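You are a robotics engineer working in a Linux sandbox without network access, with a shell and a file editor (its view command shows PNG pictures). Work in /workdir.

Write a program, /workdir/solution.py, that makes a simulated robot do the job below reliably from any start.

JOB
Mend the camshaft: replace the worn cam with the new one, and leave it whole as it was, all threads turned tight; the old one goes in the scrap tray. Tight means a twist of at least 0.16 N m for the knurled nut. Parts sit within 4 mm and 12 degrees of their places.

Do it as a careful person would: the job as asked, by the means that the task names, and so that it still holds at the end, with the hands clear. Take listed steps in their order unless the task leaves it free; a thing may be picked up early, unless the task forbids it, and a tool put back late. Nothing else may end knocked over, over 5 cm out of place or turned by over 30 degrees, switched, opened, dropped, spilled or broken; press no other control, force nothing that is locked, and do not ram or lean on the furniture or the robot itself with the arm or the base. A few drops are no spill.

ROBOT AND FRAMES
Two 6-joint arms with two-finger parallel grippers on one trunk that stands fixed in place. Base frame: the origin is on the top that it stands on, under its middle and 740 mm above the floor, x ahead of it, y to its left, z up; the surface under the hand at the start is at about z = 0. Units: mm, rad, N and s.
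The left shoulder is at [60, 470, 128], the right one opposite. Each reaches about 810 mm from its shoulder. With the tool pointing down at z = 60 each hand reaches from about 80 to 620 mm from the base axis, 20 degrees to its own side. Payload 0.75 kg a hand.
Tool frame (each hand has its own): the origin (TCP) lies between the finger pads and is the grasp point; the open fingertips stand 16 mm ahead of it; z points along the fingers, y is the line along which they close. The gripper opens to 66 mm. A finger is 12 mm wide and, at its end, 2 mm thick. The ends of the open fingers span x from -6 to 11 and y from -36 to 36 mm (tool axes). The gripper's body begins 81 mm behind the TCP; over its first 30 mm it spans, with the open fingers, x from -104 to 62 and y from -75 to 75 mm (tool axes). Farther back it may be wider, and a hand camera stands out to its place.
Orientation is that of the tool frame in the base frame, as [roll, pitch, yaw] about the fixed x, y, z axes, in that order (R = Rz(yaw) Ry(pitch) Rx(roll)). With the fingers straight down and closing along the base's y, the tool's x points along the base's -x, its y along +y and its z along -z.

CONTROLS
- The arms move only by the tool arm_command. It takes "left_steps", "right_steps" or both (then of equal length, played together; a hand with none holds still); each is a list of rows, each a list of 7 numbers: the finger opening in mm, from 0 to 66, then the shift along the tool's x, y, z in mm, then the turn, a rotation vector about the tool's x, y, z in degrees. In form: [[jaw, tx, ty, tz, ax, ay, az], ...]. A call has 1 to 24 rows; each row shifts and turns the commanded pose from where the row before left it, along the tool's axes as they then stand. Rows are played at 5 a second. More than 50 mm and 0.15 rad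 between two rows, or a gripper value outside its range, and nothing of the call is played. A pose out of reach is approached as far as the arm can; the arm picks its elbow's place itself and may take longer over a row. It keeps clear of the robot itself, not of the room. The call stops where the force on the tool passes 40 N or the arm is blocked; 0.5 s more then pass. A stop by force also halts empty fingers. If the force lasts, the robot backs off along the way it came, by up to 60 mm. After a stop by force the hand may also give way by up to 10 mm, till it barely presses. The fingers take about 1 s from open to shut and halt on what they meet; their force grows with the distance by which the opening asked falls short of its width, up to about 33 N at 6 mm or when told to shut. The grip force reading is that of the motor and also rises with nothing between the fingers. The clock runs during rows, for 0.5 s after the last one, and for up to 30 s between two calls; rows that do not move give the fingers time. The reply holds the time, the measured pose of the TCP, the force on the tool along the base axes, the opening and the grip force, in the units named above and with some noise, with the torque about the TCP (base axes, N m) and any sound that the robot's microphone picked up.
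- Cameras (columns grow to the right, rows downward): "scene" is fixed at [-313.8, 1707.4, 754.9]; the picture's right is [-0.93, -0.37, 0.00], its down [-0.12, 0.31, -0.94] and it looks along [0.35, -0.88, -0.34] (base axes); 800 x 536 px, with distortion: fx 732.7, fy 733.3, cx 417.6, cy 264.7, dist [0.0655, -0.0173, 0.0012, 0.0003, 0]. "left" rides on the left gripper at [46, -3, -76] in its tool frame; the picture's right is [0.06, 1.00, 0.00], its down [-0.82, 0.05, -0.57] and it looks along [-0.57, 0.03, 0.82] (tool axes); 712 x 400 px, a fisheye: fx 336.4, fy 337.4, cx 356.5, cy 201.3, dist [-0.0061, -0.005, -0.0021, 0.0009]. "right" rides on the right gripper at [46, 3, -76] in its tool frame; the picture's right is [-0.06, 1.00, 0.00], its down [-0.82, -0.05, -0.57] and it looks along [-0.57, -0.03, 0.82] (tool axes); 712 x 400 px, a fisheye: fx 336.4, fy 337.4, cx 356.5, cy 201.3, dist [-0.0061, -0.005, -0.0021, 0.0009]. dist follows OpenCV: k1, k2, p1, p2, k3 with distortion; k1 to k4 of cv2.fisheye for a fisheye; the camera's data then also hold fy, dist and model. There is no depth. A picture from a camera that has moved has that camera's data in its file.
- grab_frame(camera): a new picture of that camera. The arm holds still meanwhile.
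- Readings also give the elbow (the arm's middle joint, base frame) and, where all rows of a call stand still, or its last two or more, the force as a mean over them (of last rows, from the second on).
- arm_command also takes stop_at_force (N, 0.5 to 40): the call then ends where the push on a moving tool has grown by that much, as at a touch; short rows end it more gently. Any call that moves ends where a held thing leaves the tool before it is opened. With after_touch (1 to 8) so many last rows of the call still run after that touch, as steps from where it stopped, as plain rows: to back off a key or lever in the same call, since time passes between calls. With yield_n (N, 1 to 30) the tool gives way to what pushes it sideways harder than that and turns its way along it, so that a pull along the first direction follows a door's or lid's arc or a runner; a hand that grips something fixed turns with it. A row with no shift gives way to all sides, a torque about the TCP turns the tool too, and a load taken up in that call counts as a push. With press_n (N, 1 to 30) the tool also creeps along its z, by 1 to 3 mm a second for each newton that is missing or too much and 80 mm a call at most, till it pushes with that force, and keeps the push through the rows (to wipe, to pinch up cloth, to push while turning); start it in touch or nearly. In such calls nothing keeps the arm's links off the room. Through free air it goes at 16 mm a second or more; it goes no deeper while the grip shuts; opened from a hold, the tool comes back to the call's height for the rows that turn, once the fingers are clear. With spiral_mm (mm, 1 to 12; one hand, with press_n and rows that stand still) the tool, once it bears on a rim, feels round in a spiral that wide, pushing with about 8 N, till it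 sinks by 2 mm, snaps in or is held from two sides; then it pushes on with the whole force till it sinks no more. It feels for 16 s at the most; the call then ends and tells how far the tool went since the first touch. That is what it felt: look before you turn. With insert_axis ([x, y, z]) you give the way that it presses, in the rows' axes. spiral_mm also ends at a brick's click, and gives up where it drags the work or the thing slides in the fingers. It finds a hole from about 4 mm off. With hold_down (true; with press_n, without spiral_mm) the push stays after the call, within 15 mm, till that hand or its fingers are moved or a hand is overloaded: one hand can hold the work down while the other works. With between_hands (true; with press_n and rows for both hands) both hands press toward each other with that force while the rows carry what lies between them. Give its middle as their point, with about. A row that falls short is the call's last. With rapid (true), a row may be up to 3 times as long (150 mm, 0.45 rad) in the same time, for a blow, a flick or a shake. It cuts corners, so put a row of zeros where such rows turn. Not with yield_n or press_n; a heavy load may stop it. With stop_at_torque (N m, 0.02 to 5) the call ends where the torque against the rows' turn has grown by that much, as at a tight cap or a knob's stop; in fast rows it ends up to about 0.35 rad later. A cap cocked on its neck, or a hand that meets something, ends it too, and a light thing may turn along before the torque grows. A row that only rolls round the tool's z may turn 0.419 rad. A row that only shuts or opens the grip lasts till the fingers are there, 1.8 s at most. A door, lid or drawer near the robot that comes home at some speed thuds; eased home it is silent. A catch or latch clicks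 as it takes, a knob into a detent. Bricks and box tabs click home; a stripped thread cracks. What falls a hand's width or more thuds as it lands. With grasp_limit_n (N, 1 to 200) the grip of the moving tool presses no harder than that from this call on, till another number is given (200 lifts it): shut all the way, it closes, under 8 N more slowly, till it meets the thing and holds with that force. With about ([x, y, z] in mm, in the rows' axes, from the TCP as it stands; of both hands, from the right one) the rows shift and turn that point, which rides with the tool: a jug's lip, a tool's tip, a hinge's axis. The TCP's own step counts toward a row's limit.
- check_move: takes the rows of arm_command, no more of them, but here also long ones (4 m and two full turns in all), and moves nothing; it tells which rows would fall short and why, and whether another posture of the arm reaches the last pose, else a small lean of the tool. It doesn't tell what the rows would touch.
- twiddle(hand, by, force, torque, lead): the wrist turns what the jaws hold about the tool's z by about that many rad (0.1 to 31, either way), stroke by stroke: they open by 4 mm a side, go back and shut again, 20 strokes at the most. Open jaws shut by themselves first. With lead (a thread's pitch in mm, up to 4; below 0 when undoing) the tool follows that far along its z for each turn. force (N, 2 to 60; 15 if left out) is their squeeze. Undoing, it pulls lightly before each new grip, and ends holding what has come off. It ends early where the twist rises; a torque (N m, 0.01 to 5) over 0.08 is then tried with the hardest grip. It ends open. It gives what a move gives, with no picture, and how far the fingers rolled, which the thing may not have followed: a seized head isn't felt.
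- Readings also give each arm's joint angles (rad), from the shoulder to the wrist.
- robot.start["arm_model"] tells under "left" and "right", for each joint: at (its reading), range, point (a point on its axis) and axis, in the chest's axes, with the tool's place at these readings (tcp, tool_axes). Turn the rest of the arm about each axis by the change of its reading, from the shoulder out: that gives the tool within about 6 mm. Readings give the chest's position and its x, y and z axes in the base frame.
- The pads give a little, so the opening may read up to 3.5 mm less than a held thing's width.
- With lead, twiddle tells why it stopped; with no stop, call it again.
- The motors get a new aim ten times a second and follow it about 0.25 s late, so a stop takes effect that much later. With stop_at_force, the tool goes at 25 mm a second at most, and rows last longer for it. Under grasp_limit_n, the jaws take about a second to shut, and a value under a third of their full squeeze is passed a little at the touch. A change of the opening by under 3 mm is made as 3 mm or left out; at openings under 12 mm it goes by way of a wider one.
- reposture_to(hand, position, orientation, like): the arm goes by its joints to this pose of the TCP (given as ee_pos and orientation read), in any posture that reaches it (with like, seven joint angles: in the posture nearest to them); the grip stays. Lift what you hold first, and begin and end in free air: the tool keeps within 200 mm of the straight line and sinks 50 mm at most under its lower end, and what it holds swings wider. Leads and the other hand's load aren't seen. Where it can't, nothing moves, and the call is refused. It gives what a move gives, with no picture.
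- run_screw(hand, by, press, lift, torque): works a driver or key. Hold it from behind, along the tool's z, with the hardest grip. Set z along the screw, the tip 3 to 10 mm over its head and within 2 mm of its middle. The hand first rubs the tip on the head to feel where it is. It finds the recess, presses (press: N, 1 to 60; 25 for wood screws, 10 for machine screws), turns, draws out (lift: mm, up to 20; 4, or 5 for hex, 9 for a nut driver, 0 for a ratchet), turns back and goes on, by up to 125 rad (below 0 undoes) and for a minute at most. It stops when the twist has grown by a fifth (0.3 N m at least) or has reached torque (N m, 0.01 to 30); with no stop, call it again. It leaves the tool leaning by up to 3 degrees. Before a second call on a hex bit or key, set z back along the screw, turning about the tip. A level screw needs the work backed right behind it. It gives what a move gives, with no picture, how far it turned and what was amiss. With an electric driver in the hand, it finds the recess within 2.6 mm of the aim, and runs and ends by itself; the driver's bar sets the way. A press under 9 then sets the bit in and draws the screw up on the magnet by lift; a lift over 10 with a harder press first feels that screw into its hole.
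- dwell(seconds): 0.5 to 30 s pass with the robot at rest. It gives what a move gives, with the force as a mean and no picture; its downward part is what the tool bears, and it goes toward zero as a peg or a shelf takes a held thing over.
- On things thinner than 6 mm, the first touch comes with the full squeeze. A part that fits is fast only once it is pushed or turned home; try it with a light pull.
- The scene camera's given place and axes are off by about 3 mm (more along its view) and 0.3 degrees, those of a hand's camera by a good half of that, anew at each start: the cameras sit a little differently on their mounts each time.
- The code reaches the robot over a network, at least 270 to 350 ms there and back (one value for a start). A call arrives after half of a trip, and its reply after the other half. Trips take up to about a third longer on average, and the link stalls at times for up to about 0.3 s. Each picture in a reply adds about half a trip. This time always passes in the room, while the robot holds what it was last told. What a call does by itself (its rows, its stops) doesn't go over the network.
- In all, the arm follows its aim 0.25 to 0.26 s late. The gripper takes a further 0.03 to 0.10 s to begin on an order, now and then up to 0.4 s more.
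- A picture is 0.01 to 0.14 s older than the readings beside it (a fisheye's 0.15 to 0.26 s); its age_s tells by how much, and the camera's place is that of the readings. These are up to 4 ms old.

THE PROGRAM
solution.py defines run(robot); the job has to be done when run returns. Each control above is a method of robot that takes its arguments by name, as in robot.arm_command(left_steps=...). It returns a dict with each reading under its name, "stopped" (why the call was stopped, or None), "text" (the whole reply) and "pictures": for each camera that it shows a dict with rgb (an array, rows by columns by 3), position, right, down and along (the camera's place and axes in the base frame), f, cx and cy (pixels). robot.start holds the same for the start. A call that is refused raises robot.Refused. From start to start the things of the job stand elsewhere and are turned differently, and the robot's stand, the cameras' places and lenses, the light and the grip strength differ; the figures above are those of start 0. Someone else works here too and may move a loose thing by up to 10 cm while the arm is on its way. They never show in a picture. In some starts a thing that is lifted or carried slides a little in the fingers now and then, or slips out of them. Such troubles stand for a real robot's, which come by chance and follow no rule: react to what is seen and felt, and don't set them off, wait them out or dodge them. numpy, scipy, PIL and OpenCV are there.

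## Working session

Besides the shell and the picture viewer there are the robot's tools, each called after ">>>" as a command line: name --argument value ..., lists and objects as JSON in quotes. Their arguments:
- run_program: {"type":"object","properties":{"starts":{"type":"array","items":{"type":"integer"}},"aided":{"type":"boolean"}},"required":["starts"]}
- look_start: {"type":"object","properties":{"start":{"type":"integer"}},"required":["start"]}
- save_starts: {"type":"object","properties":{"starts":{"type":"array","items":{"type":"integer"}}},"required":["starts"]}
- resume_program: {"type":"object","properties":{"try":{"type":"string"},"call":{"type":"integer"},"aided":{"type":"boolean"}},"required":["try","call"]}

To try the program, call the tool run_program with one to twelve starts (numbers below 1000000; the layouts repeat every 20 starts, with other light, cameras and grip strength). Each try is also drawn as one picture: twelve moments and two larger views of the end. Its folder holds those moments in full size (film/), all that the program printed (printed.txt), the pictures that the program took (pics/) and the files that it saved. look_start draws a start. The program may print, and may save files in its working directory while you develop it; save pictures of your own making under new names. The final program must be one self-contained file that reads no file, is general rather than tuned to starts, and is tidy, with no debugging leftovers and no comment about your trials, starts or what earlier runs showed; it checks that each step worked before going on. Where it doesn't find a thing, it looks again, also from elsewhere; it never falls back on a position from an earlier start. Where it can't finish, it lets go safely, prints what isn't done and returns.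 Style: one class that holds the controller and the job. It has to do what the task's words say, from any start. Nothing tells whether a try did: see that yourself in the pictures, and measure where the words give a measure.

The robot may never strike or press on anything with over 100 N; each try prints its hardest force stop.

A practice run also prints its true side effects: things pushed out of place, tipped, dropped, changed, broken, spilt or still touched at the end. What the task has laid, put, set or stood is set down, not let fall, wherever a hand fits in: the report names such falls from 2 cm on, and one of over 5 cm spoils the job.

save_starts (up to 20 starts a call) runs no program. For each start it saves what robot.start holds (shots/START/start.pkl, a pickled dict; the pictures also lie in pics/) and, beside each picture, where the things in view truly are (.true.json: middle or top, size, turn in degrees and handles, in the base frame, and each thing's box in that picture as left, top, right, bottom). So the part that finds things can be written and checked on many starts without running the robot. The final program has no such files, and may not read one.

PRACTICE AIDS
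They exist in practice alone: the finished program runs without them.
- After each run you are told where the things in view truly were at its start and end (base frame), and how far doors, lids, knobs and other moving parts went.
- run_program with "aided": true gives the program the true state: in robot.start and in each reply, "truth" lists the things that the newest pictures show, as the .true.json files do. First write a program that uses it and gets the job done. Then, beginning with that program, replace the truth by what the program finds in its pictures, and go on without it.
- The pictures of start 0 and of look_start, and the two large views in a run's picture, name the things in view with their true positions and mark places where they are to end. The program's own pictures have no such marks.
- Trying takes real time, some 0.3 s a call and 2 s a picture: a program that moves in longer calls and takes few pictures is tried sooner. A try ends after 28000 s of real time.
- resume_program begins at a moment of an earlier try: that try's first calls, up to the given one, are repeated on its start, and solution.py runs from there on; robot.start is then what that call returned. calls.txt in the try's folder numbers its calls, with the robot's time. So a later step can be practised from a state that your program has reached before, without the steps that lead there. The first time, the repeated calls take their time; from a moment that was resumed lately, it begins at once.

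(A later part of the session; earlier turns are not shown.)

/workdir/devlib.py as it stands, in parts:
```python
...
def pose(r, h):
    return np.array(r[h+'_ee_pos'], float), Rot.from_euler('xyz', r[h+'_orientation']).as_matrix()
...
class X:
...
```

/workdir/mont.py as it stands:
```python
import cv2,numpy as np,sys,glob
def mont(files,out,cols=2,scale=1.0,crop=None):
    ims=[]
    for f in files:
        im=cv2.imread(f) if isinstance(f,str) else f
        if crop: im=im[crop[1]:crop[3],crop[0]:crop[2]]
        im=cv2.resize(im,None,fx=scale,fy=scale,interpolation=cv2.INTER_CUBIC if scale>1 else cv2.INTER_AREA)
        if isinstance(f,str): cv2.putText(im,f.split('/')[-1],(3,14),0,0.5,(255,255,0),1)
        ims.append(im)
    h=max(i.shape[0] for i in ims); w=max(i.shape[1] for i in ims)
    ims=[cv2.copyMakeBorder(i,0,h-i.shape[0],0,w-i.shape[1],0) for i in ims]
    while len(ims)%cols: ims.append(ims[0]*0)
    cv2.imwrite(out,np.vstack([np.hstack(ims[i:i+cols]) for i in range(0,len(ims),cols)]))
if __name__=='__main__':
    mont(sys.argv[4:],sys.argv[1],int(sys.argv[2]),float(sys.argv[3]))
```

```bash
cd /workdir; cut -c1-200 runs/003_start0/printed.txt | head -28; python3 - <<'EOF'
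import pickle
L=pickle.load(open('runs/003_start0/log.pkl','rb'))
g=[l for l in L if l[0]=='go']
print(g[22][2]['text']); print(g[22][2].keys())
EOF
ls runs/003_start0/pics/*.png | wc -l; python3 mont.py v/a.jpg 3 0.9 $(ls runs/003_start0/pics/*_left.png | sed -n 2,19p);  python3 mont.py v/b.jpg 3 0.9 $(ls runs/003_start0/pics/*_left.png | sed -n '20,$p') $(ls runs/003_start0/pics/*_right.png | tail -2)
```

```text
left t 2.1 cmd [205.  90. 300.] err [1.8 5.  0.4] [ 0.38  0.06 -0.03] None [-2.7, 7.8, -6.2] []
left t 4.4 cmd [215.  90. 230.] err [ 2.2 -2.4 -6.3] [0.78 0.29 0.09] None [3.1, -9.3, 3.0] []
left t 6.5 cmd [245.  90. 210.] err [1.3 0.2 5. ] [-0.21 -0.17  0.21] None [-0.6, -0.2, 2.5] []
left t 9.0 cmd [245.  90. 210.] err [ 1.  -0.1  3.5] [-0.18 -0.36  0.17] None [0.4, -0.3, 1.3] []
left t 11.6 cmd [245.  90. 210.] err [0.8 0.  3.1] [-0.05 -0.26  0.21] None [-0.5, -0.2, 1.2] []
left t 14.2 cmd [245.  90. 210.] err [ 0.  -0.2  0.8] [ 0.06 -0.32  0.13] None [1.2, -3.6, 3.1] []
left t 16.7 cmd [245.  90. 210.] err [ 0.  -0.1  0.7] [ 0.03 -0.19  0.28] None [-2.6, 4.6, -0.9] []
left t 19.3 cmd [245.  90. 210.] err [ 0.4 -0.2  0.6] [ 0.06 -0.29  0.08] None [0.9, -2.8, 0.9] []
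left t 21.8 cmd [245.  90. 210.] err [ 0.2 -0.4  0.4] [ 0.03 -0.23  0.29] None [1.5, -3.7, 3.5] []
left t 24.0 cmd [215.  90. 260.] err [-0.9 -1.5 -8.9] [ 1.18  0.29 -0.  ] None [1.2, -1.1, -3.4] []
left t 27.3 cmd [230.  64. 260.] err [-1.   0.9  0.9] [ 0.16 -0.07 -0.36] None [-4.0, 9.3, -5.7] []
left t 30.6 cmd [260.  64. 260.] err [-1.9  1.9  1.2] [ 0.2  -0.12 -0.19] None [-4.8, 9.4, -4.9] []
left t 34.0 cmd [275.  90. 260.] err [ 0.5 -2.  -6.3] [ 0.89  0.4  -0.38] None [6.4, -10.6, 4.6] []
left t 36.5 cmd [271. 105. 260.] err [-0.8 -1.9 -5.1] [ 0.64  0.1  -0.29] None [5.7, -10.1, 4.5] []
left t 39.0 cmd [260. 116. 260.] err [ 2.3 -1.8 -5.1] [ 0.86  0.34 -0.09] None [5.8, -7.6, 3.4] []
left t 41.2 cmd [245.  90. 210.] err [-0.9  1.4  3.1] [-0.43 -0.52 -0.09] None [0.8, -0.1, 3.1] []
left t 43.7 cmd [245.  90. 210.] err [-1.3  1.2 -0.1] [ 0.09 -0.08  0.23] None [-1.8, 3.2, -1.1] []
left t 46.3 cmd [265.  90. 210.] err [-0.9  1.8  1.2] [-0.09 -0.17  0.09] None [-4.1, 7.5, -3.0] []
left t 49.6 cmd [225.  124.6 230. ] err [ 2.6 -1.6 -3.3] [ 0.51 -0.08  0.38] None [4.2, -8.3, 1.4] []
left t 51.8 cmd [200.  167.9 200. ] err [ 1.3 -1.5  0.2] [0.58 0.23 0.12] None [3.8, -6.6, 1.9] []
left t 54.1 cmd [200.  167.9 150. ] err [ 2.5 -0.4  1.1] [ 0.39 -0.24  0.26] None [2.4, -5.4, 1.0] []
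left t 56.3 cmd [195.  176.6 110. ] err [3.  0.3 3. ] [-0.22 -0.15  0.52] None [1.0, -3.1, 1.3] []
left t 57.8 cmd [245. 190. 110.] err [-46.2 -12.8   2.3] [-0.08 -0.55 28.2 ] None [0.3, -2.1, 1.7] []
left t 60.2 cmd [245. 180. 170.] err [-43.   -7.5  -5.7] [ 0.82 -0.33 28.31] None [0.4, -1.6, -4.9] []
left t 62.7 cmd [210.  150.6 190. ] err [-25.7 -19.7  -1.2] [ 0.13 -0.42 28.35] None [1.6, 5.1, -0.1] []
left t 65.8 cmd [245.  90. 260.] err [0.6 1.5 1. ] [ 0.06 -0.48 28.28] None [-3.9, 6.6, -5.6] []
left t 172.2 cmd [245.  90. 260.] err [-0.1 -0.7 -5.1] [ 0.76 -0.2  28.22] None [0.5, -1.3, 0.3] []
left t 173.7 cmd [245.  90. 260.] err [-0.1 -0.7 -4.8] [ 0.72 -0.16 28.22] None [0.5, -1.8, -0.2] []
time: 57.8
left_ee_pos: [198.8, 177.2, 112.3]
left_orientation: [3.129, 0.789, 2.054]
left_contact_force: [0.3, -2.1, 1.7]
left_torque: [0.18, 0.02, 0.04]
left_width: 66.0
left_finger_force: 0.1
left_joint angles: [1.171, -0.398, 0.0, 2.59, -0.419, 0.176, 0.471]
left_elbow: [36.1, 526.1, 428.0]
left hand out of reach, approached as far as the arm can: row 1 (row 1: the arm can't take that pose from this posture; short by 10.0 mm and 0.105 rad)
right_ee_pos: [300.9, -469.8, 324.9]
right_orientation: [-3.14, -0.014, 3.14]
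right_contact_force: [-0.3, -0.1, -0.2]
right_torque: [-0.02, -0.01, 0.03]
right_width: 66.0
right_finger_force: 0.0
right_joint angles: [0.002, -0.332, 0.0, 1.585, -0.002, 1.902, 0.003]
right_elbow: [18.9, -469.9, 431.1]
left joints allow a turn about the tool's z of: [3.491, -2.618]
chest position: [-0.1, 0.2, 127.9]
chest axes: [[1.0, 0.0, 0.0], [0.0, 1.0, 0.0], [0.0, 0.0, 1.0]]
dict_keys(['stopped', 'text', 'time', 'left_ee_pos', 'left_orientation', 'left_contact_force', 'left_torque', 'left_width', 'left_finger_force', 'left_joint angles', 'left_elbow', 'left hand out of reach, approached as far as the arm can', 'right_ee_pos', 'right_orientation', 'right_contact_force', 'right_torque', 'right_width', 'right_finger_force', 'right_joint angles', 'right_elbow', "left joints allow a turn about the tool's z of", 'chest position', 'chest axes', 'pictures'])
35
```

View /workdir/v/a.jpg

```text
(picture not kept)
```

View /workdir/v/b.jpg

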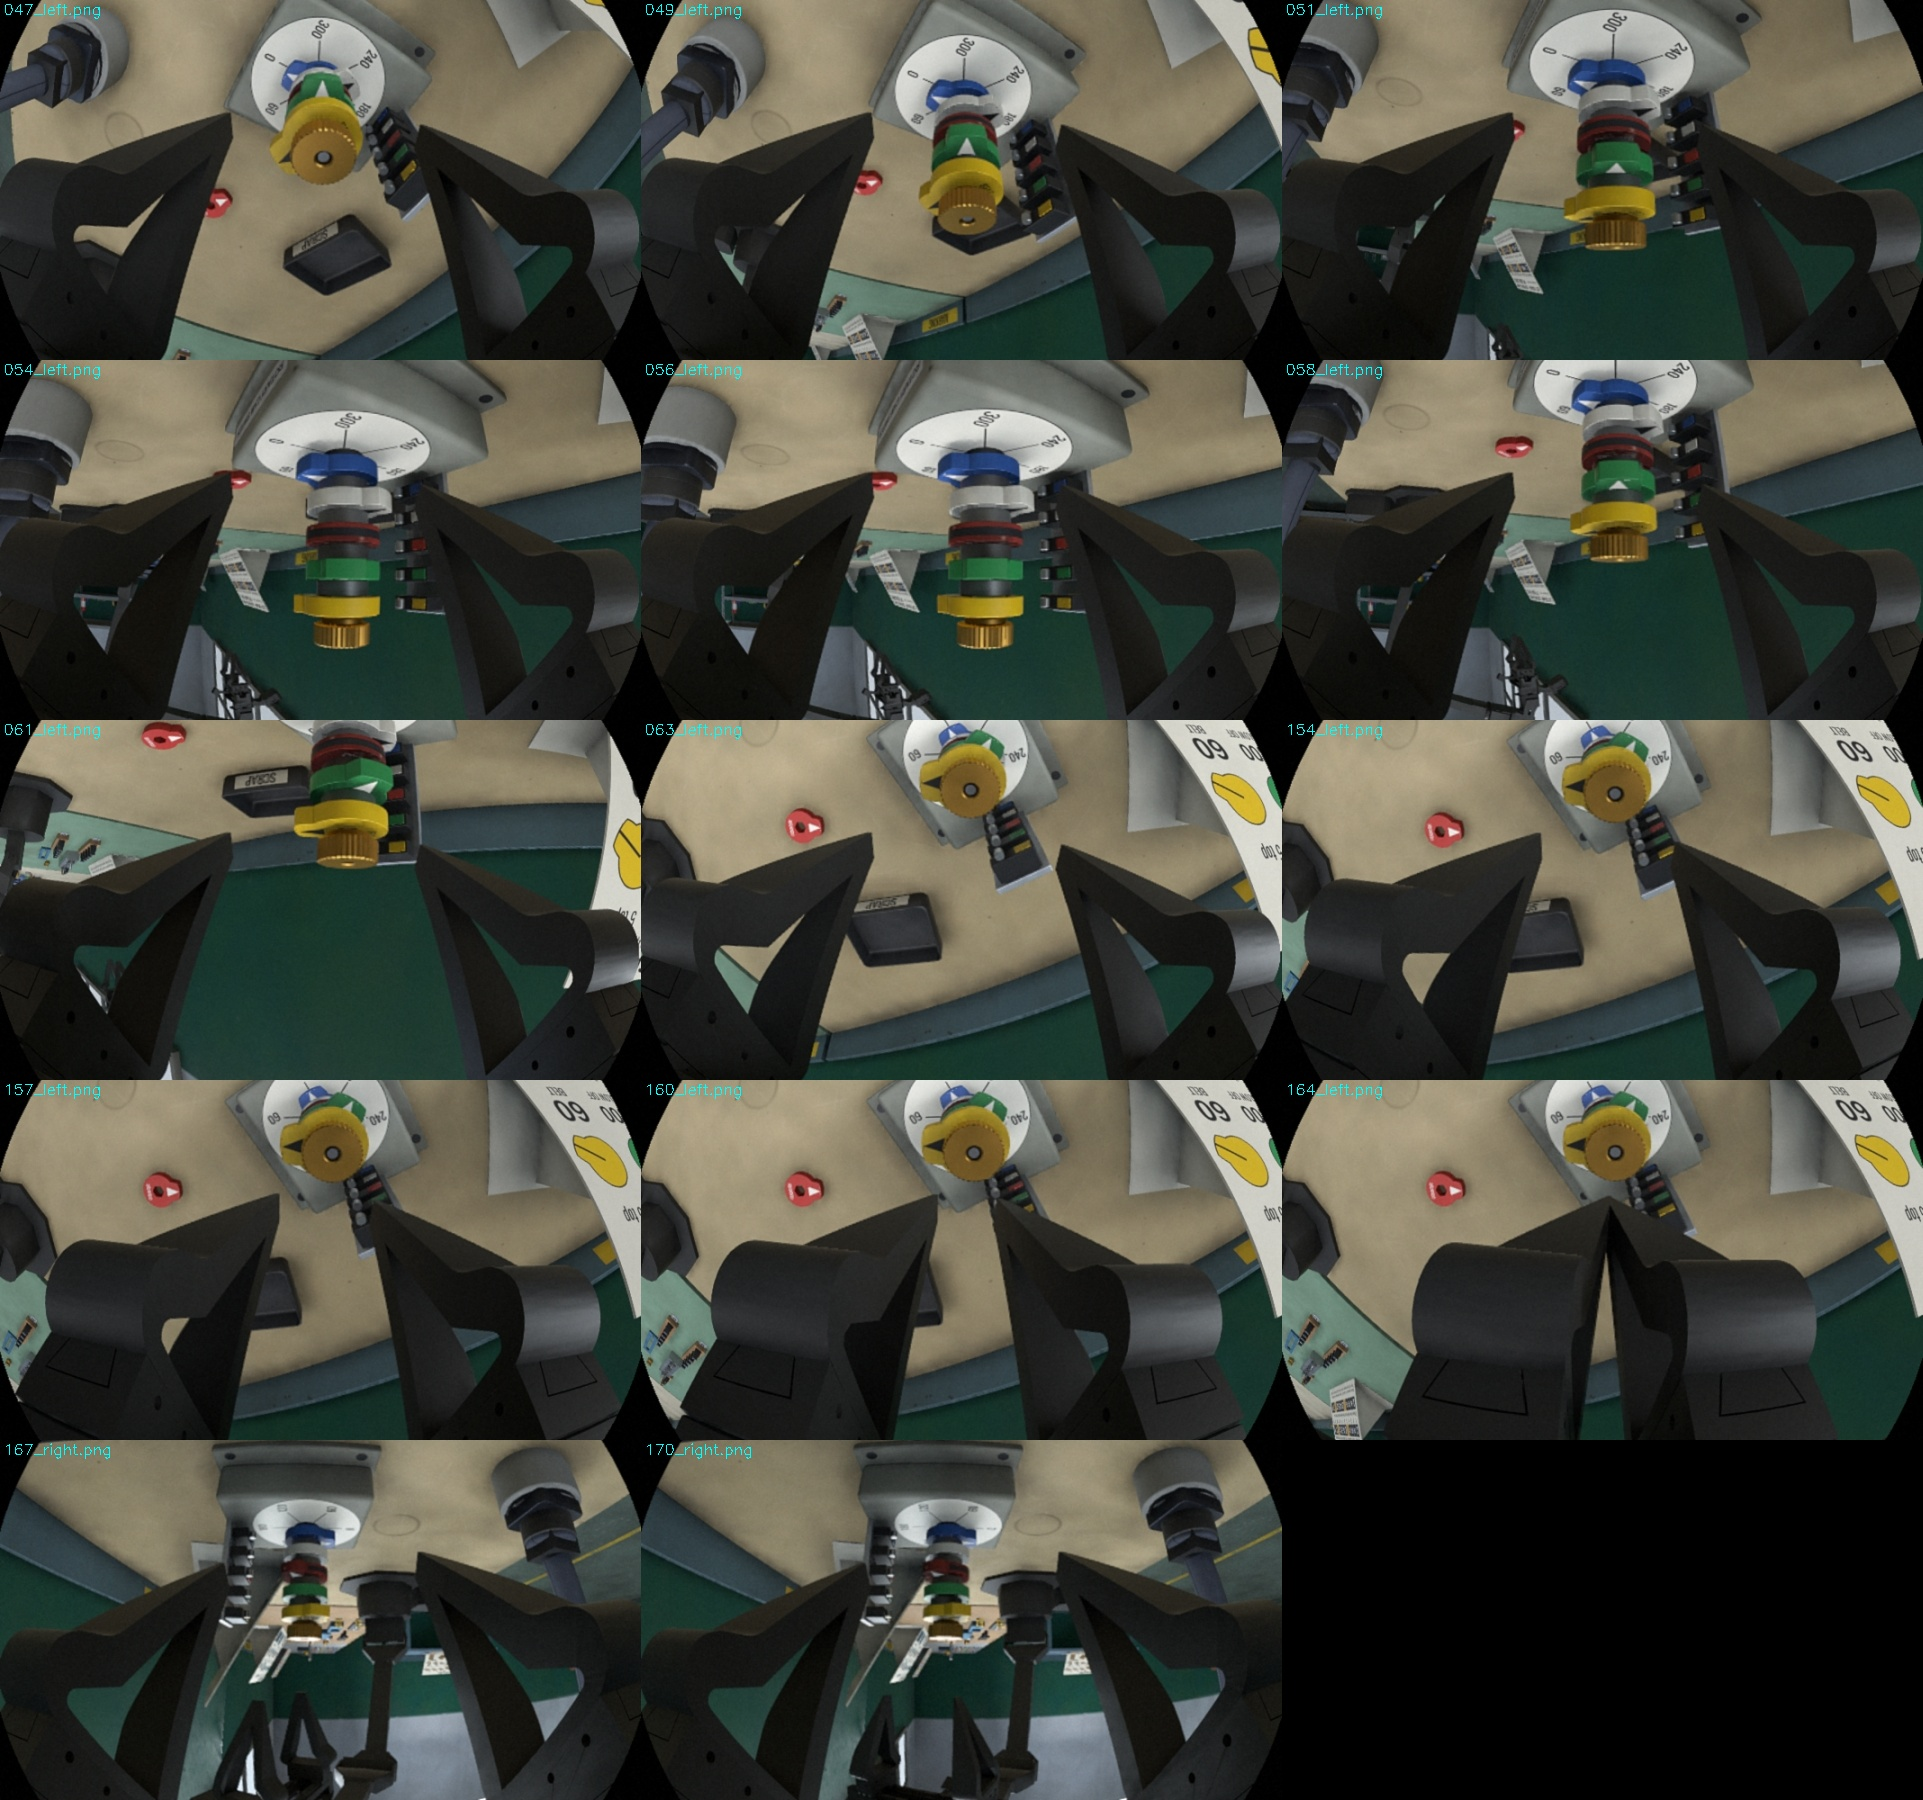

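```bash
cd /workdir; cat > kin.py <<'EOF'
import numpy as np
from scipy.spatial.transform import Rotation as Rot
J=[0,1,3,4,5,6]
class Kin:
    def __init__(s,m,chest):
        s.q0=np.array(m['at'])[J]; s.rng=np.array(m['range'])[J]
        s.pt=np.array(m['point'])[J]+chest; ax=np.array(m['axis'])[J]; s.ax=ax/np.linalg.norm(ax,axis=1)[:,None]
        s.tcp=np.array(m['tcp'])+chest; s.R=Rot.from_matrix(np.array(m['tool_axes']).T).as_matrix()
    def fk(s,q,jac=False):
        R=np.eye(3); t=np.zeros(3); A=[];P=[]
        for i in range(6):
            A.append(R@s.ax[i]); P.append(R@s.pt[i]+t)
            Ri=Rot.from_rotvec(s.ax[i]*(q[i]-s.q0[i])).as_matrix()
            t=t+R@(s.pt[i]-Ri@s.pt[i]); R=R@Ri
        p=R@s.tcp+t; Q=R@s.R
        if not jac: return p,Q
        A=np.array(A);P=np.array(P)
        return p,Q,np.vstack([np.cross(A,p-P).T,A.T])
    def ik(s,p,R,q):
        q=np.array(q,float)
        for _ in range(30):
            a,B,Jc=s.fk(q,True)
            e=np.r_[p-a,Rot.from_matrix(R@B.T).as_rotvec()]
            if np.abs(e[:3]).max()<1e-3 and np.abs(e[3:]).max()<1e-5: break
            d=np.linalg.lstsq(Jc,e,rcond=None)[0]
            q+=d*min(1,0.4/np.abs(d).max())
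        return q
EOF
python3 - <<'EOF'
import pickle,numpy as np
from kin import *
from devlib import *
np.set_printoptions(precision=1,suppress=True,linewidth=200)
L=pickle.load(open('runs/003_start0/log.pkl','rb'))
st=L[0][2]
K=Kin(st['arm_model']['left'],np.array([0,0,128.]))
g=[l for l in L if l[0]=='go' and l[1][0]=='left']
for i,l in enumerate(g[:98]):
    r=l[2]; q=np.array(r['left_joint angles'])[J]; p,R=pose(r,'left'); a,B=K.fk(q)
    Rc=l[1][2]
    if i>=22: Rc=Rot.from_euler('z',28.4,degrees=True).as_matrix()@Rc
    qm=K.ik(p,R,q); qc=K.ik(l[1][1],Rc,q)
    if i<22 or 25<=i<50 or i>=72: print(i,'fkerr',a-p,'cmd',l[1][1],'e',p-l[1][1],'dq mrad',(qm-qc)*1000,'q',(qm*1000).round(0),'F',np.array(r['left_contact_force']))
EOF
```

```text
0 fkerr [ 0.6  0.3 -0.1] cmd [205.  90. 300.] e [1.8 5.  0.4] dq mrad [ -7.9 -10.6  13.7  -1.5   3.5  -8.9] q [1198.  200. 1067.   -1. 1882. 1197.] F [-2.7  7.8 -6.2]
1 fkerr [-0.4 -0.3  0.4] cmd [215.  90. 230.] e [ 2.2 -2.4 -6.3] dq mrad [-2.5 20.2 -6.8 -0.5  1.1 -0.9] q [1181.  195. 1333.    0. 1628. 1182.] F [ 3.1 -9.3  3. ]
2 fkerr [ 0.  -0.2  0.4] cmd [245.  90. 210.] e [1.3 0.2 5. ] dq mrad [ -2.4  -1.6 -14.4  -1.1  11.5   1.1] q [1115.  215. 1334.   -0. 1588. 1118.] F [-0.6 -0.2  2.5]
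3 fkerr [ 0.1  0.  -0.3] cmd [245.  90. 210.] e [ 1.  -0.1  3.5] dq mrad [-0.  -2.  -8.9 -4.3  5.3  2.9] q [1118.  215. 1340.   -4. 1582.  596.] F [ 0.4 -0.3  1.3]
4 fkerr [ 0.3 -0.1  0.1] cmd [245.  90. 210.] e [0.8 0.  3.1] dq mrad [ 0.1 -0.6 -9.5 -3.8  7.4  3.7] q [1118.  216. 1339.   -4. 1584.   74.] F [-0.5 -0.2  1.2]
5 fkerr [-0.3  0.   0. ] cmd [245.  90. 210.] e [ 0.  -0.2  0.8] dq mrad [ 2.8 -0.4 -2.1 -5.5  1.   5. ] q [1121.  216. 1347.   -6. 1578. -449.] F [ 1.2 -3.6  3.1]
6 fkerr [0.1 0.1 0.1] cmd [245.  90. 210.] e [ 0.  -0.1  0.7] dq mrad [ 1.6 -0.4 -1.8 -3.1  1.2  6.4] q [1120.  216. 1347.   -4. 1578. -971.] F [-2.6  4.6 -0.9]
7 fkerr [ 0.2 -0.   0.2] cmd [245.  90. 210.] e [ 0.4 -0.2  0.6] dq mrad [ 1.8  0.4 -2.6 -5.1  0.9  3.1] q [ 1120.   217.  1347.    -6.  1577. -1498.] F [ 0.9 -2.8  0.9]
8 fkerr [0.  0.  0.4] cmd [245.  90. 210.] e [ 0.2 -0.4  0.4] dq mrad [ 1.8  0.8 -2.4 -3.9  0.5  6.8] q [ 1120.   217.  1347.    -5.  1576. -2018.] F [ 1.5 -3.7  3.5]
9 fkerr [-0.2 -0.4  0. ] cmd [215.  90. 260.] e [-0.9 -1.5 -8.9] dq mrad [ 4.9 14.7  9.7 -3.1 -3.4  4.4] q [ 1189.   201.  1233.    -4.  1728. -1954.] F [ 1.2 -1.1 -3.4]
10 fkerr [ 0.5 -0.1 -0.3] cmd [230.  64. 260.] e [-1.   0.9  0.9] dq mrad [ 2.3 -2.4  0.6 -2.2  4.  -4.4] q [1177.  303. 1053.   -3. 1789. -925.] F [-4.   9.3 -5.7]
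11 fkerr [-0.2 -0.1 -0.3] cmd [260.  64. 260.] e [-1.9  1.9  1.2] dq mrad [ 3.5 -8.1  8.4 -3.6  1.9 -0.8] q [1117.  352.  977.   -4. 1816.   64.] F [-4.8  9.4 -4.9]
12 fkerr [ 0.   0.1 -0.3] cmd [275.  90. 260.] e [ 0.5 -2.  -6.3] dq mrad [ 2.  17.1 -4.1 -1.7  3.9 -5. ] q [1058.  308. 1070.   -1. 1781. 1050.] F [  6.4 -10.6   4.6]
13 fkerr [ 0.2 -0.3 -0.1] cmd [271. 105. 260.] e [-0.8 -1.9 -5.1] dq mrad [ 5.7  9.7  3.4 -4.1 -2.5  0.1] q [1052.  240. 1166.   -3. 1747. 1569.] F [  5.7 -10.1   4.5]
14 fkerr [ 0.4 -0.  -0.3] cmd [260. 116. 260.] e [ 2.3 -1.8 -5.1] dq mrad [-1.6 19.  -9.  -2.3  5.9 -3.5] q [1055.  191. 1234.   -2. 1732. 2099.] F [ 5.8 -7.6  3.4]
15 fkerr [-0.5 -0.3  0.3] cmd [245.  90. 210.] e [-0.9  1.4  3.1] dq mrad [  2.8 -13.5   8.6  -4.8  -5.9   1.1] q [1120.  203. 1358.   -4. 1570. 2165.] F [ 0.8 -0.1  3.1]
16 fkerr [-0.5  0.4 -0. ] cmd [245.  90. 210.] e [-1.3  1.2 -0.1] dq mrad [ 2.4 -5.4  7.9 -1.9 -1.8  6.4] q [1120.  211. 1357.   -1. 1574. 1647.] F [-1.8  3.2 -1.1]
17 fkerr [-0.5 -0.   0.3] cmd [265.  90. 210.] e [-0.9  1.8  1.2] dq mrad [ 0.7 -9.3  9.4 -1.9 -2.9  2.3] q [1077.  240. 1311.   -1. 1588. 1077.] F [-4.1  7.5 -3. ]
18 fkerr [-0.2 -0.  -0.9] cmd [225.  124.6 230. ] e [ 2.6 -1.6 -3.3] dq mrad [-1.7 13.8 -6.6 -5.   0.3  4.8] q [1124.   92. 1461.   -5. 1596.   82.] F [ 4.2 -8.3  1.4]
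19 fkerr [ 0.2 -0.   0.5] cmd [200.  167.9 200. ] e [ 1.3 -1.5  0.2] dq mrad [ -1.4  13.  -14.9  -0.4  12.8   0.3] q [1152. -234. 1939.  -30. 1189.  114.] F [ 3.8 -6.6  1.9]
20 fkerr [ 0.3 -0.1  0.3] cmd [200.  167.9 150. ] e [ 2.5 -0.4  1.1] dq mrad [ -2.6   5.7 -10.1  -9.5   9.7   5.1] q [1181. -382. 2340. -153.  587.  237.] F [ 2.4 -5.4  1. ]
21 fkerr [-0.3 -0.   0. ] cmd [195.  176.6 110. ] e [3.  0.3 3. ] dq mrad [ -8.1  -5.2  -5.8  12.1   6.1 -12.7] q [1203. -397. 2587. -608.  206.  713.] F [ 1.  -3.1  1.3]
25 fkerr [ 0.1  0.  -0. ] cmd [245.  90. 260.] e [0.6 1.5 1. ] dq mrad [ 1.1 -4.1  2.5 -8.4  0.9 -2.5] q [1119.  230. 1159.   -8. 1753.  563.] F [-3.9  6.6 -5.6]
26 fkerr [-0.4 -0.   0.3] cmd [247.  90. 260.] e [-0.2  2.   1.3] dq mrad [ 2.2 -7.   5.7 -8.4  0.6 -1.3] q [1116.  231. 1157.   -8. 1754.  560.] F [-3.9  7.6 -5.3]
27 fkerr [-0.4 -0.2  0.6] cmd [249.  90. 260.] e [-1.3  2.3  1.5] dq mrad [ 4.2 -9.9  9.1 -8.4  0.  -0.3] q [1113.  231. 1155.   -8. 1755.  557.] F [-2.8  5.1 -3.4]
28 fkerr [-0.2  0.1  0.5] cmd [251.  90. 260.] e [-0.8  2.3  0.8] dq mrad [ 3.1 -9.6 11.1 -8.4 -2.3 -1.4] q [1108.  235. 1152.   -8. 1754.  551.] F [-3.8  8.1 -4.7]
29 fkerr [-0.  -0.1 -0.6] cmd [253.  90. 260.] e [-1.7  2.8  1.1] dq mrad [  4.1 -13.2  15.3  -7.5  -3.4  -1.4] q [1105.  235. 1151.   -7. 1755.  547.] F [-2.7  3.6 -2.6]
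30 fkerr [ 0.1 -0.1 -0.6] cmd [255.  90. 260.] e [-1.2  4.1  1.1] dq mrad [  1.6 -16.9  20.7  -7.5  -5.1  -0.8] q [1098.  235. 1151.   -7. 1754.  544.] F [0.3 0.4 0.6]
31 fkerr [ 0.3 -0.1 -0.6] cmd [257.  90. 260.] e [-1.9  4.9  1.1] dq mrad [  2.1 -21.1  26.7  -7.5  -7.   -3.3] q [1095.  235. 1152.   -7. 1754.  537.] F [-1.2  3.9 -2.2]
32 fkerr [ 0.2 -0.4 -0. ] cmd [255.  90. 260.] e [-0.4  4.6  1.1] dq mrad [ -0.6 -17.2  21.1  -7.5  -5.3  -6.1] q [1096.  235. 1152.   -7. 1754.  538.] F [-0.8  2.2 -1.5]
33 fkerr [ 0.  -0.  -0.3] cmd [253.  90. 260.] e [0.1 3.8 1.4] dq mrad [ -0.8 -13.3  14.4  -7.5  -2.5  -7.2] q [1100.  235. 1150.   -7. 1755.  541.] F [-0.6  2.  -0.6]
34 fkerr [-0.2  0.2 -0.3] cmd [251.  90. 260.] e [0.4 2.6 1.4] dq mrad [-0.1 -8.5  7.5 -7.5 -0.4 -6.6] q [1105.  236. 1149.   -7. 1756.  546.] F [-2.8  5.9 -4.5]
35 fkerr [-0.1 -0.1 -0.2] cmd [249.  90. 260.] e [0.4 1.9 1.3] dq mrad [ 0.6 -6.1  4.4 -7.5  0.4 -5.8] q [1110.  235. 1150.   -7. 1755.  551.] F [-3.6  6.4 -4.8]
36 fkerr [-0.  -0.2  0.2] cmd [247.  90. 260.] e [0.6 0.8 1.5] dq mrad [ 1.4 -1.7 -2.6 -7.5  3.  -5.1] q [1115.  236. 1149.   -7. 1756.  556.] F [-2.1  7.  -3.3]
37 fkerr [-0.1 -0.4  0.2] cmd [245.  90. 260.] e [ 0.4 -0.1  1.5] dq mrad [ 2.7  1.1 -6.7 -7.5  4.3 -3.7] q [1120.  235. 1149.   -7. 1756.  562.] F [-1.8  3.3 -1.4]
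38 fkerr [ 0.4 -0.1  0.2] cmd [243.  90. 260.] e [ 1.5 -0.6  1.5] dq mrad [  0.9   4.8 -11.9  -7.5   5.9  -5.5] q [1123.  236. 1149.   -7. 1756.  564.] F [-2.   3.2 -2. ]
39 fkerr [ 0.3 -0.2  0.3] cmd [241.  90. 260.] e [ 1.7 -1.4  1.4] dq mrad [  1.3   7.9 -16.   -7.5   6.9  -5.1] q [1128.  235. 1150.   -7. 1756.  569.] F [-0.3 -1.   0.6]
40 fkerr [-0.3 -0.1  0.2] cmd [239.  90. 260.] e [ 2.  -2.6  1.5] dq mrad [  1.8  12.7 -23.2  -7.5   9.4  -4.6] q [1132.  237. 1147.   -7. 1757.  574.] F [-1.8  3.6 -1.7]
41 fkerr [0.7 0.1 0.3] cmd [237.  90. 260.] e [ 1.9 -3.3  1.4] dq mrad [  2.7  14.9 -26.1  -7.5  10.   -3.7] q [1138.  236. 1149.   -7. 1756.  579.] F [-0.5  4.3 -1.7]
42 fkerr [0.1 0.1 0.2] cmd [235.  90. 260.] e [ 1.  -4.9  1.5] dq mrad [  6.2  19.3 -32.5  -7.6  12.2  -0.2] q [1145.  237. 1147.   -7. 1757.  587.] F [0.  1.3 0.7]
43 fkerr [0.4 0.3 0.1] cmd [233.  90. 260.] e [ 1.6 -5.8  1.2] dq mrad [  5.7  23.2 -37.1  -7.6  12.9  -0.7] q [1149.  238. 1147.   -7. 1756.  591.] F [-1.8  4.5 -2.6]
44 fkerr [ 0.1 -0.   0.1] cmd [235.  90. 260.] e [ 0.5 -5.6  1.2] dq mrad [  8.   20.7 -33.6  -7.6  11.9   2.5] q [1147.  238. 1146.   -7. 1757.  589.] F [ 0.3 -2.4  2.4]
45 fkerr [0.4 0.3 0.3] cmd [237.  90. 260.] e [ 0.5 -4.9  1. ] dq mrad [  7.3  18.1 -29.2  -7.6  10.    1.9] q [1142.  239. 1146.   -7. 1756.  584.] F [-0.8  0.5  0.2]
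46 fkerr [0.5 0.1 0.4] cmd [239.  90. 260.] e [ 0.3 -3.8  0.9] dq mrad [  6.7  13.7 -22.7  -7.5   7.8   1.2] q [1137.  238. 1148.   -7. 1755.  580.] F [-0.7  0.8 -0.5]
47 fkerr [ 0.  -0.1  0.4] cmd [241.  90. 260.] e [ 0.7 -2.7  0.9] dq mrad [  4.7  10.5 -18.   -7.5   6.4  -0.7] q [1131.  238. 1148.   -7. 1755.  573.] F [ 1.2 -2.8  3.1]
48 fkerr [-0.3  0.1 -0. ] cmd [243.  90. 260.] e [ 0.8 -1.7  0.7] dq mrad [  3.1   6.5 -11.7  -6.7   3.5  -0.1] q [1125.  237. 1149.   -6. 1754.  570.] F [ 1.9 -3.8  3.6]
49 fkerr [-0.4 -0.   0.2] cmd [245.  90. 260.] e [-1.1 -1.6  0.5] dq mrad [ 7.2  3.8 -7.2 -7.   3.   1.9] q [1125.  238. 1149.   -7. 1755.  567.] F [ 0.3 -2.9  0.6]
72 fkerr [ 0.5 -0.  -0.6] cmd [245.  88. 260.] e [ 1.9 -2.8 -5.2] dq mrad [  2.   21.4 -13.2  -6.8   6.8  -2.4] q [1122.  263. 1133.   -6. 1762.  565.] F [ 5.  -9.9  5.1]
73 fkerr [ 0.3 -0.1  0.4] cmd [245.  90. 260.] e [ 1.6 -3.7 -5.1] dq mrad [  3.5  24.  -17.3  -6.8   8.2  -0.8] q [1121.  258. 1139.   -6. 1760.  565.] F [ 4.6 -9.9  4.5]
74 fkerr [ 0.2 -0.3 -0.5] cmd [245.  90. 262.] e [ 1.4 -2.9 -5.5] dq mrad [ 3.2 18.7 -8.3 -7.   2.2 -1.1] q [1121.  255. 1139.   -7. 1761.  564.] F [  5.  -10.5   4.5]
75 fkerr [0.1 0.1 0.3] cmd [245.  90. 264.] e [ 0.9 -2.  -7.5] dq mrad [ 3.2 16.6  1.6 -6.6 -1.1 -2.2] q [1121.  254. 1140.   -6. 1766.  563.] F [ 0.8 -1.3 -2.5]
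76 fkerr [-0.  -0.  -0.3] cmd [245.  90. 266.] e [ 0.6 -1.  -6.8] dq mrad [ 2.9 14.   3.  -6.9  1.5 -2.6] q [1121.  253. 1132.   -6. 1776.  563.] F [-0.1  1.2 -4. ]
77 fkerr [ 0.2 -0.1 -0.5] cmd [245.  90. 268.] e [ 0.4 -0.9 -6.5] dq mrad [ 3.1 12.3  4.5 -6.6  0.3 -2.4] q [1121.  253. 1124.   -6. 1782.  563.] F [-1.   1.1 -4.7]
78 fkerr [-0.   0.1  0.3] cmd [245.  90. 270.] e [ 0.4 -0.8 -5. ] dq mrad [ 2.7 10.8  1.5 -6.   2.  -2.7] q [1120.  253. 1112.   -6. 1791.  563.] F [-1.8  2.  -4.4]
79 fkerr [0.  0.2 0.7] cmd [245.  90. 272.] e [ 0.3 -0.7 -5.6] dq mrad [ 3.3  8.3  7.2 -7.1 -2.8 -2.3] q [1121.  252. 1108.   -7. 1794.  563.] F [-1.5  2.3 -3.6]
80 fkerr [-0.   0.1  0.5] cmd [245.  90. 270.] e [ 0.4 -0.8 -3.1] dq mrad [ 3.7  9.7 -3.4 -8.2  4.7 -2.1] q [1121.  252. 1107.   -8. 1794.  563.] F [-0.4  1.1 -2.3]
81 fkerr [ 0.2  0.  -0.3] cmd [245.  90. 268.] e [ 0.7 -1.8 -0.6] dq mrad [  3.4  10.5 -13.1  -6.6   6.7  -1.1] q [1121.  251. 1107.   -6. 1788.  564.] F [ 2.8 -5.7  4.3]
82 fkerr [ 0.1 -0.2  0. ] cmd [245.  90. 266.] e [ 1. -2. -1.] dq mrad [  3.4  11.8 -13.6  -7.4   6.4  -1.2] q [1121.  251. 1115.   -7. 1781.  564.] F [ 3.5 -5.5  4.7]
83 fkerr [ 0.1 -0.1  0. ] cmd [245.  90. 264.] e [ 1.  -2.  -2.5] dq mrad [ 2.6 12.6 -9.7 -5.8  4.2 -2.6] q [1120.  250. 1129.   -5. 1771.  563.] F [ 3.5 -7.6  3.8]
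84 fkerr [-0.   0.3  0.3] cmd [245.  90. 262.] e [ 1.2 -2.6 -2.4] dq mrad [  3.6  16.  -14.9  -7.5   7.1  -1.9] q [1121.  252. 1132.   -7. 1766.  564.] F [ 2.2 -4.9  1.7]
85 fkerr [-0.1  0.2 -0.3] cmd [245.  90. 260.] e [ 1.2 -2.5 -3.7] dq mrad [  3.   16.1 -10.6  -6.4   4.4  -2.3] q [1121.  250. 1146.   -6. 1756.  563.] F [ 4.1 -8.5  4.3]
86 fkerr [ 0.   0.1 -0.9] cmd [245.  90. 258.] e [ 1.  -2.1 -5.2] dq mrad [ 3.2 17.3 -7.2 -6.8  4.8 -2.1] q [1121.  250. 1158.   -6. 1749.  563.] F [ 4.3 -9.7  4. ]
87 fkerr [ 0.5 -0.1  0.3] cmd [245.  90. 256.] e [ 0.7 -2.2 -5. ] dq mrad [ 3.6 15.2 -4.8 -6.1  1.8 -0.5] q [1121.  247. 1169.   -6. 1739.  565.] F [ 5.5 -9.6  4.2]
88 fkerr [ 0.1  0.1 -0.5] cmd [245.  90. 254.] e [ 1.2 -2.7 -5.2] dq mrad [ 3.1 17.7 -7.9 -6.1  2.2 -1. ] q [1121.  248. 1174.   -6. 1732.  564.] F [ 4.1 -9.3  4.4]
89 fkerr [ 0.   0.4 -0.6] cmd [245.  90. 252.] e [ 1.2 -2.8 -6.3] dq mrad [ 3.2 17.6 -3.9 -6.1 -1.6 -0.8] q [1121.  247. 1187.   -6. 1721.  565.] F [ 5.  -9.1  3.8]
90 fkerr [ 0.3 -0.1  0.3] cmd [245.  90. 250.] e [ 1.2 -2.8 -5.3] dq mrad [ 3.2 18.2 -8.1 -6.1  2.1 -0.8] q [1121.  246. 1191.   -6. 1717.  565.] F [ 3.2 -9.5  3.8]
91 fkerr [ 0.2 -0.1 -0.2] cmd [245.  90. 248.] e [ 1.2 -2.7 -4.9] dq mrad [ 3.1 18.1 -9.4 -6.1  3.4 -0.8] q [1121.  245. 1198.   -6. 1711.  565.] F [ 3.9 -9.2  3.8]
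92 fkerr [0.2 0.  0.5] cmd [245.  90. 250.] e [ 0.9 -2.2 -6.7] dq mrad [ 3.9 17.4 -2.3 -7.6  0.3 -0.3] q [1122.  245. 1197.   -7. 1716.  565.] F [ 1.7 -4.9 -0.7]
93 fkerr [0.  0.6 0. ] cmd [245.  90. 252.] e [ 0.4 -1.3 -7.9] dq mrad [ 3.2 16.4  3.3 -5.7  0.5 -1.8] q [1121.  245. 1194.   -5. 1723.  564.] F [-0.4 -0.5 -3.4]
94 fkerr [ 0.3  0.3 -0.3] cmd [245.  90. 254.] e [ 0.2 -1.1 -9. ] dq mrad [ 3.4 14.6  9.6 -5.7 -4.  -1.6] q [1121.  245. 1192.   -5. 1726.  564.] F [-0.4  0.4 -3.9]
95 fkerr [ 0.5 -0.2 -0.5] cmd [245.  90. 256.] e [ 0.2 -1.1 -7.3] dq mrad [ 4.1 10.6  9.5 -7.3 -6.1 -0.1] q [1122.  242. 1183.   -7. 1731.  565.] F [ 0.4  0.  -2.3]
96 fkerr [ 0.   0.3 -0.1] cmd [245.  90. 258.] e [ 0.4 -1.1 -5.1] dq mrad [ 3.1 10.6  2.  -6.1 -0.5 -1. ] q [1121.  244. 1167.   -6. 1744.  564.] F [-1.1  3.8 -4.5]
97 fkerr [0.2 0.2 0.1] cmd [245.  90. 260.] e [ 0.  -0.5 -5.5] dq mrad [ 2.9  8.8  6.  -5.  -1.  -1.1] q [1121.  243. 1162.   -5. 1751.  564.] F [-1.1  2.6 -4. ]
```

```bash
cd /workdir; python3 - <<'EOF'
import cv2,numpy as np
from mont import mont
def z(f,x0,y0,x1,y1,s):
    im=cv2.imread(f)[y0:y1,x0:x1]
    im=(255*(im/255.)**0.75).astype('uint8')
    im=cv2.resize(im,None,fx=s,fy=s,interpolation=cv2.INTER_CUBIC)
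    return im
d='runs/003_start0/pics/'
mont([z(d+'047_left.png',230,0,500,260,3)[::-1,::-1].copy(),z(d+'054_left.png',240,40,510,330,3)[::-1,::-1].copy()],'v/a.jpg',2)
EOF
```

```text
(no output)
```

View /workdir/v/a.jpg

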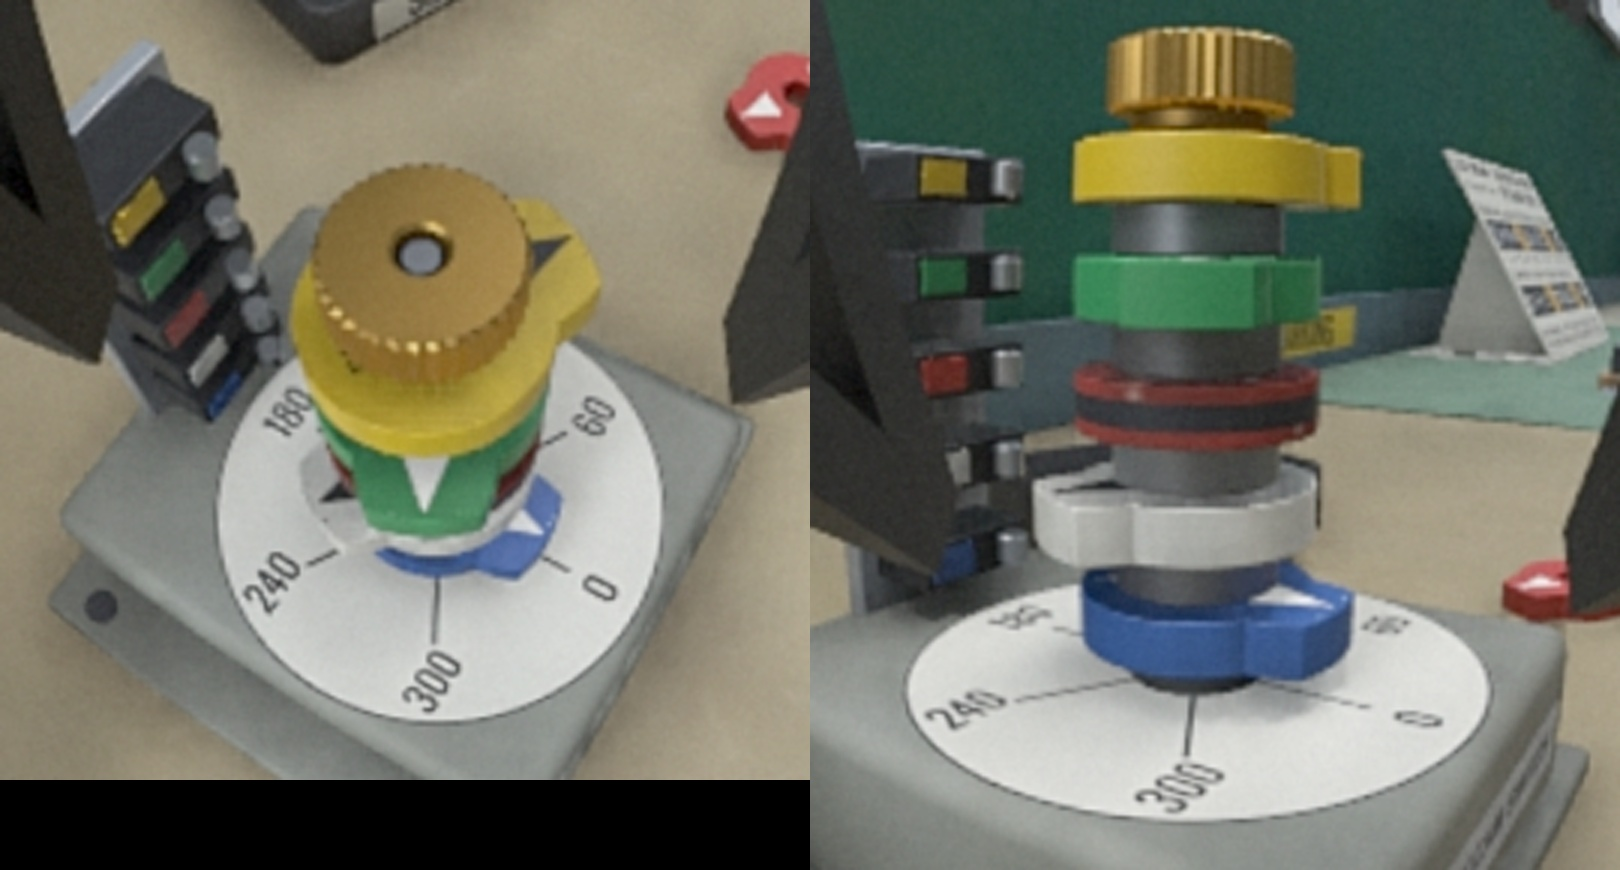

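```bash
cd /workdir; cat > cam.py <<'EOF'
import numpy as np, cv2, pickle
from scipy.spatial.transform import Rotation as Rot
class Cam:
    def __init__(s,p):
        s.rgb=p['rgb']; s.p=np.array(p['position'],float)
        s.R=Rot.from_matrix(np.array([p['right'],p['down'],p['along']]).T).as_matrix()
        s.f=np.array([p['f'],p['fy']]); s.c=np.array([p['cx'],p['cy']]); s.k=np.array(p['dist'])
    def projc(s,X):
        r=np.hypot(X[...,0],X[...,1])+1e-12; th=np.arctan2(r,X[...,2]); t2=th*th
        d=th*(1+t2*(s.k[0]+t2*(s.k[1]+t2*(s.k[2]+t2*s.k[3]))))
        return X[...,:2]*(d/r)[...,None]*s.f+s.c
    def proj(s,X,p=None,R=None):
        return s.projc((np.asarray(X,float)-(s.p if p is None else p))@(s.R if R is None else R))
    def rayc(s,uv):
        x=(np.asarray(uv,float)-s.c)/s.f; d=np.linalg.norm(x,axis=-1)+1e-12; th=d.copy()
        for _ in range(8):
            t2=th*th; th=d/(1+t2*(s.k[0]+t2*(s.k[1]+t2*(s.k[2]+t2*s.k[3]))))
        return np.concatenate([x*(np.sin(th)/d)[...,None],np.cos(th)[...,None]],-1)
    def ray(s,uv): return s.rayc(uv)@s.R.T
    def onplane(s,uv,z):
        r=s.ray(uv); return s.p+r*((z-s.p[2])/r[...,2])[...,None]
def circ(r,z,c=(0,0),n=72):
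    a=np.linspace(0,2*np.pi,n,endpoint=False); return np.c_[c[0]+r*np.cos(a),c[1]+r*np.sin(a),np.full(n,float(z))]
def load(run,hand='left'):
    L=pickle.load(open(f'runs/{run}/log.pkl','rb')); out=[]; last=L[0][2]
    for l in L:
        if l[0]=='snap':
            if l[1]==hand:
                c=Cam(l[2]['pictures'][hand]); c.read=last; out.append(c)
        else: last=l[2]
    return out
def draw(im,uv,col=(0,255,255),s=1):
    for u in uv:
        if np.isfinite(u).all() and abs(u).max()<5000: cv2.circle(im,tuple(np.round(((u+.5)*s-.5)*16).astype(int)),16,col,-1,cv2.LINE_AA,4)
EOF
python3 - <<'EOF'
from cam import *
from mont import mont
C=load('003_start0'); S=np.array([245,90,0.])
ims=[]
for i in [0,2,5,8,18,21]:
    c=C[i]; im=c.rgb[...,::-1].copy()
    draw(im,c.proj(S+circ(56,50))); draw(im,c.proj(S+circ(17,173,n=30)),(0,0,255))
    R=np.array([[-68,-85],[92,-85],[92,85],[-68,85],[-68,-85.]])
    for a,b in zip(R,R[1:]): draw(im,c.proj(S+np.c_[np.linspace(a,b,20),np.full(20,4)]),(255,0,0))
    ims.append(im[:300,140:580])
mont(ims,'v/a.jpg',3)
EOF
```

```text
(no output)
```

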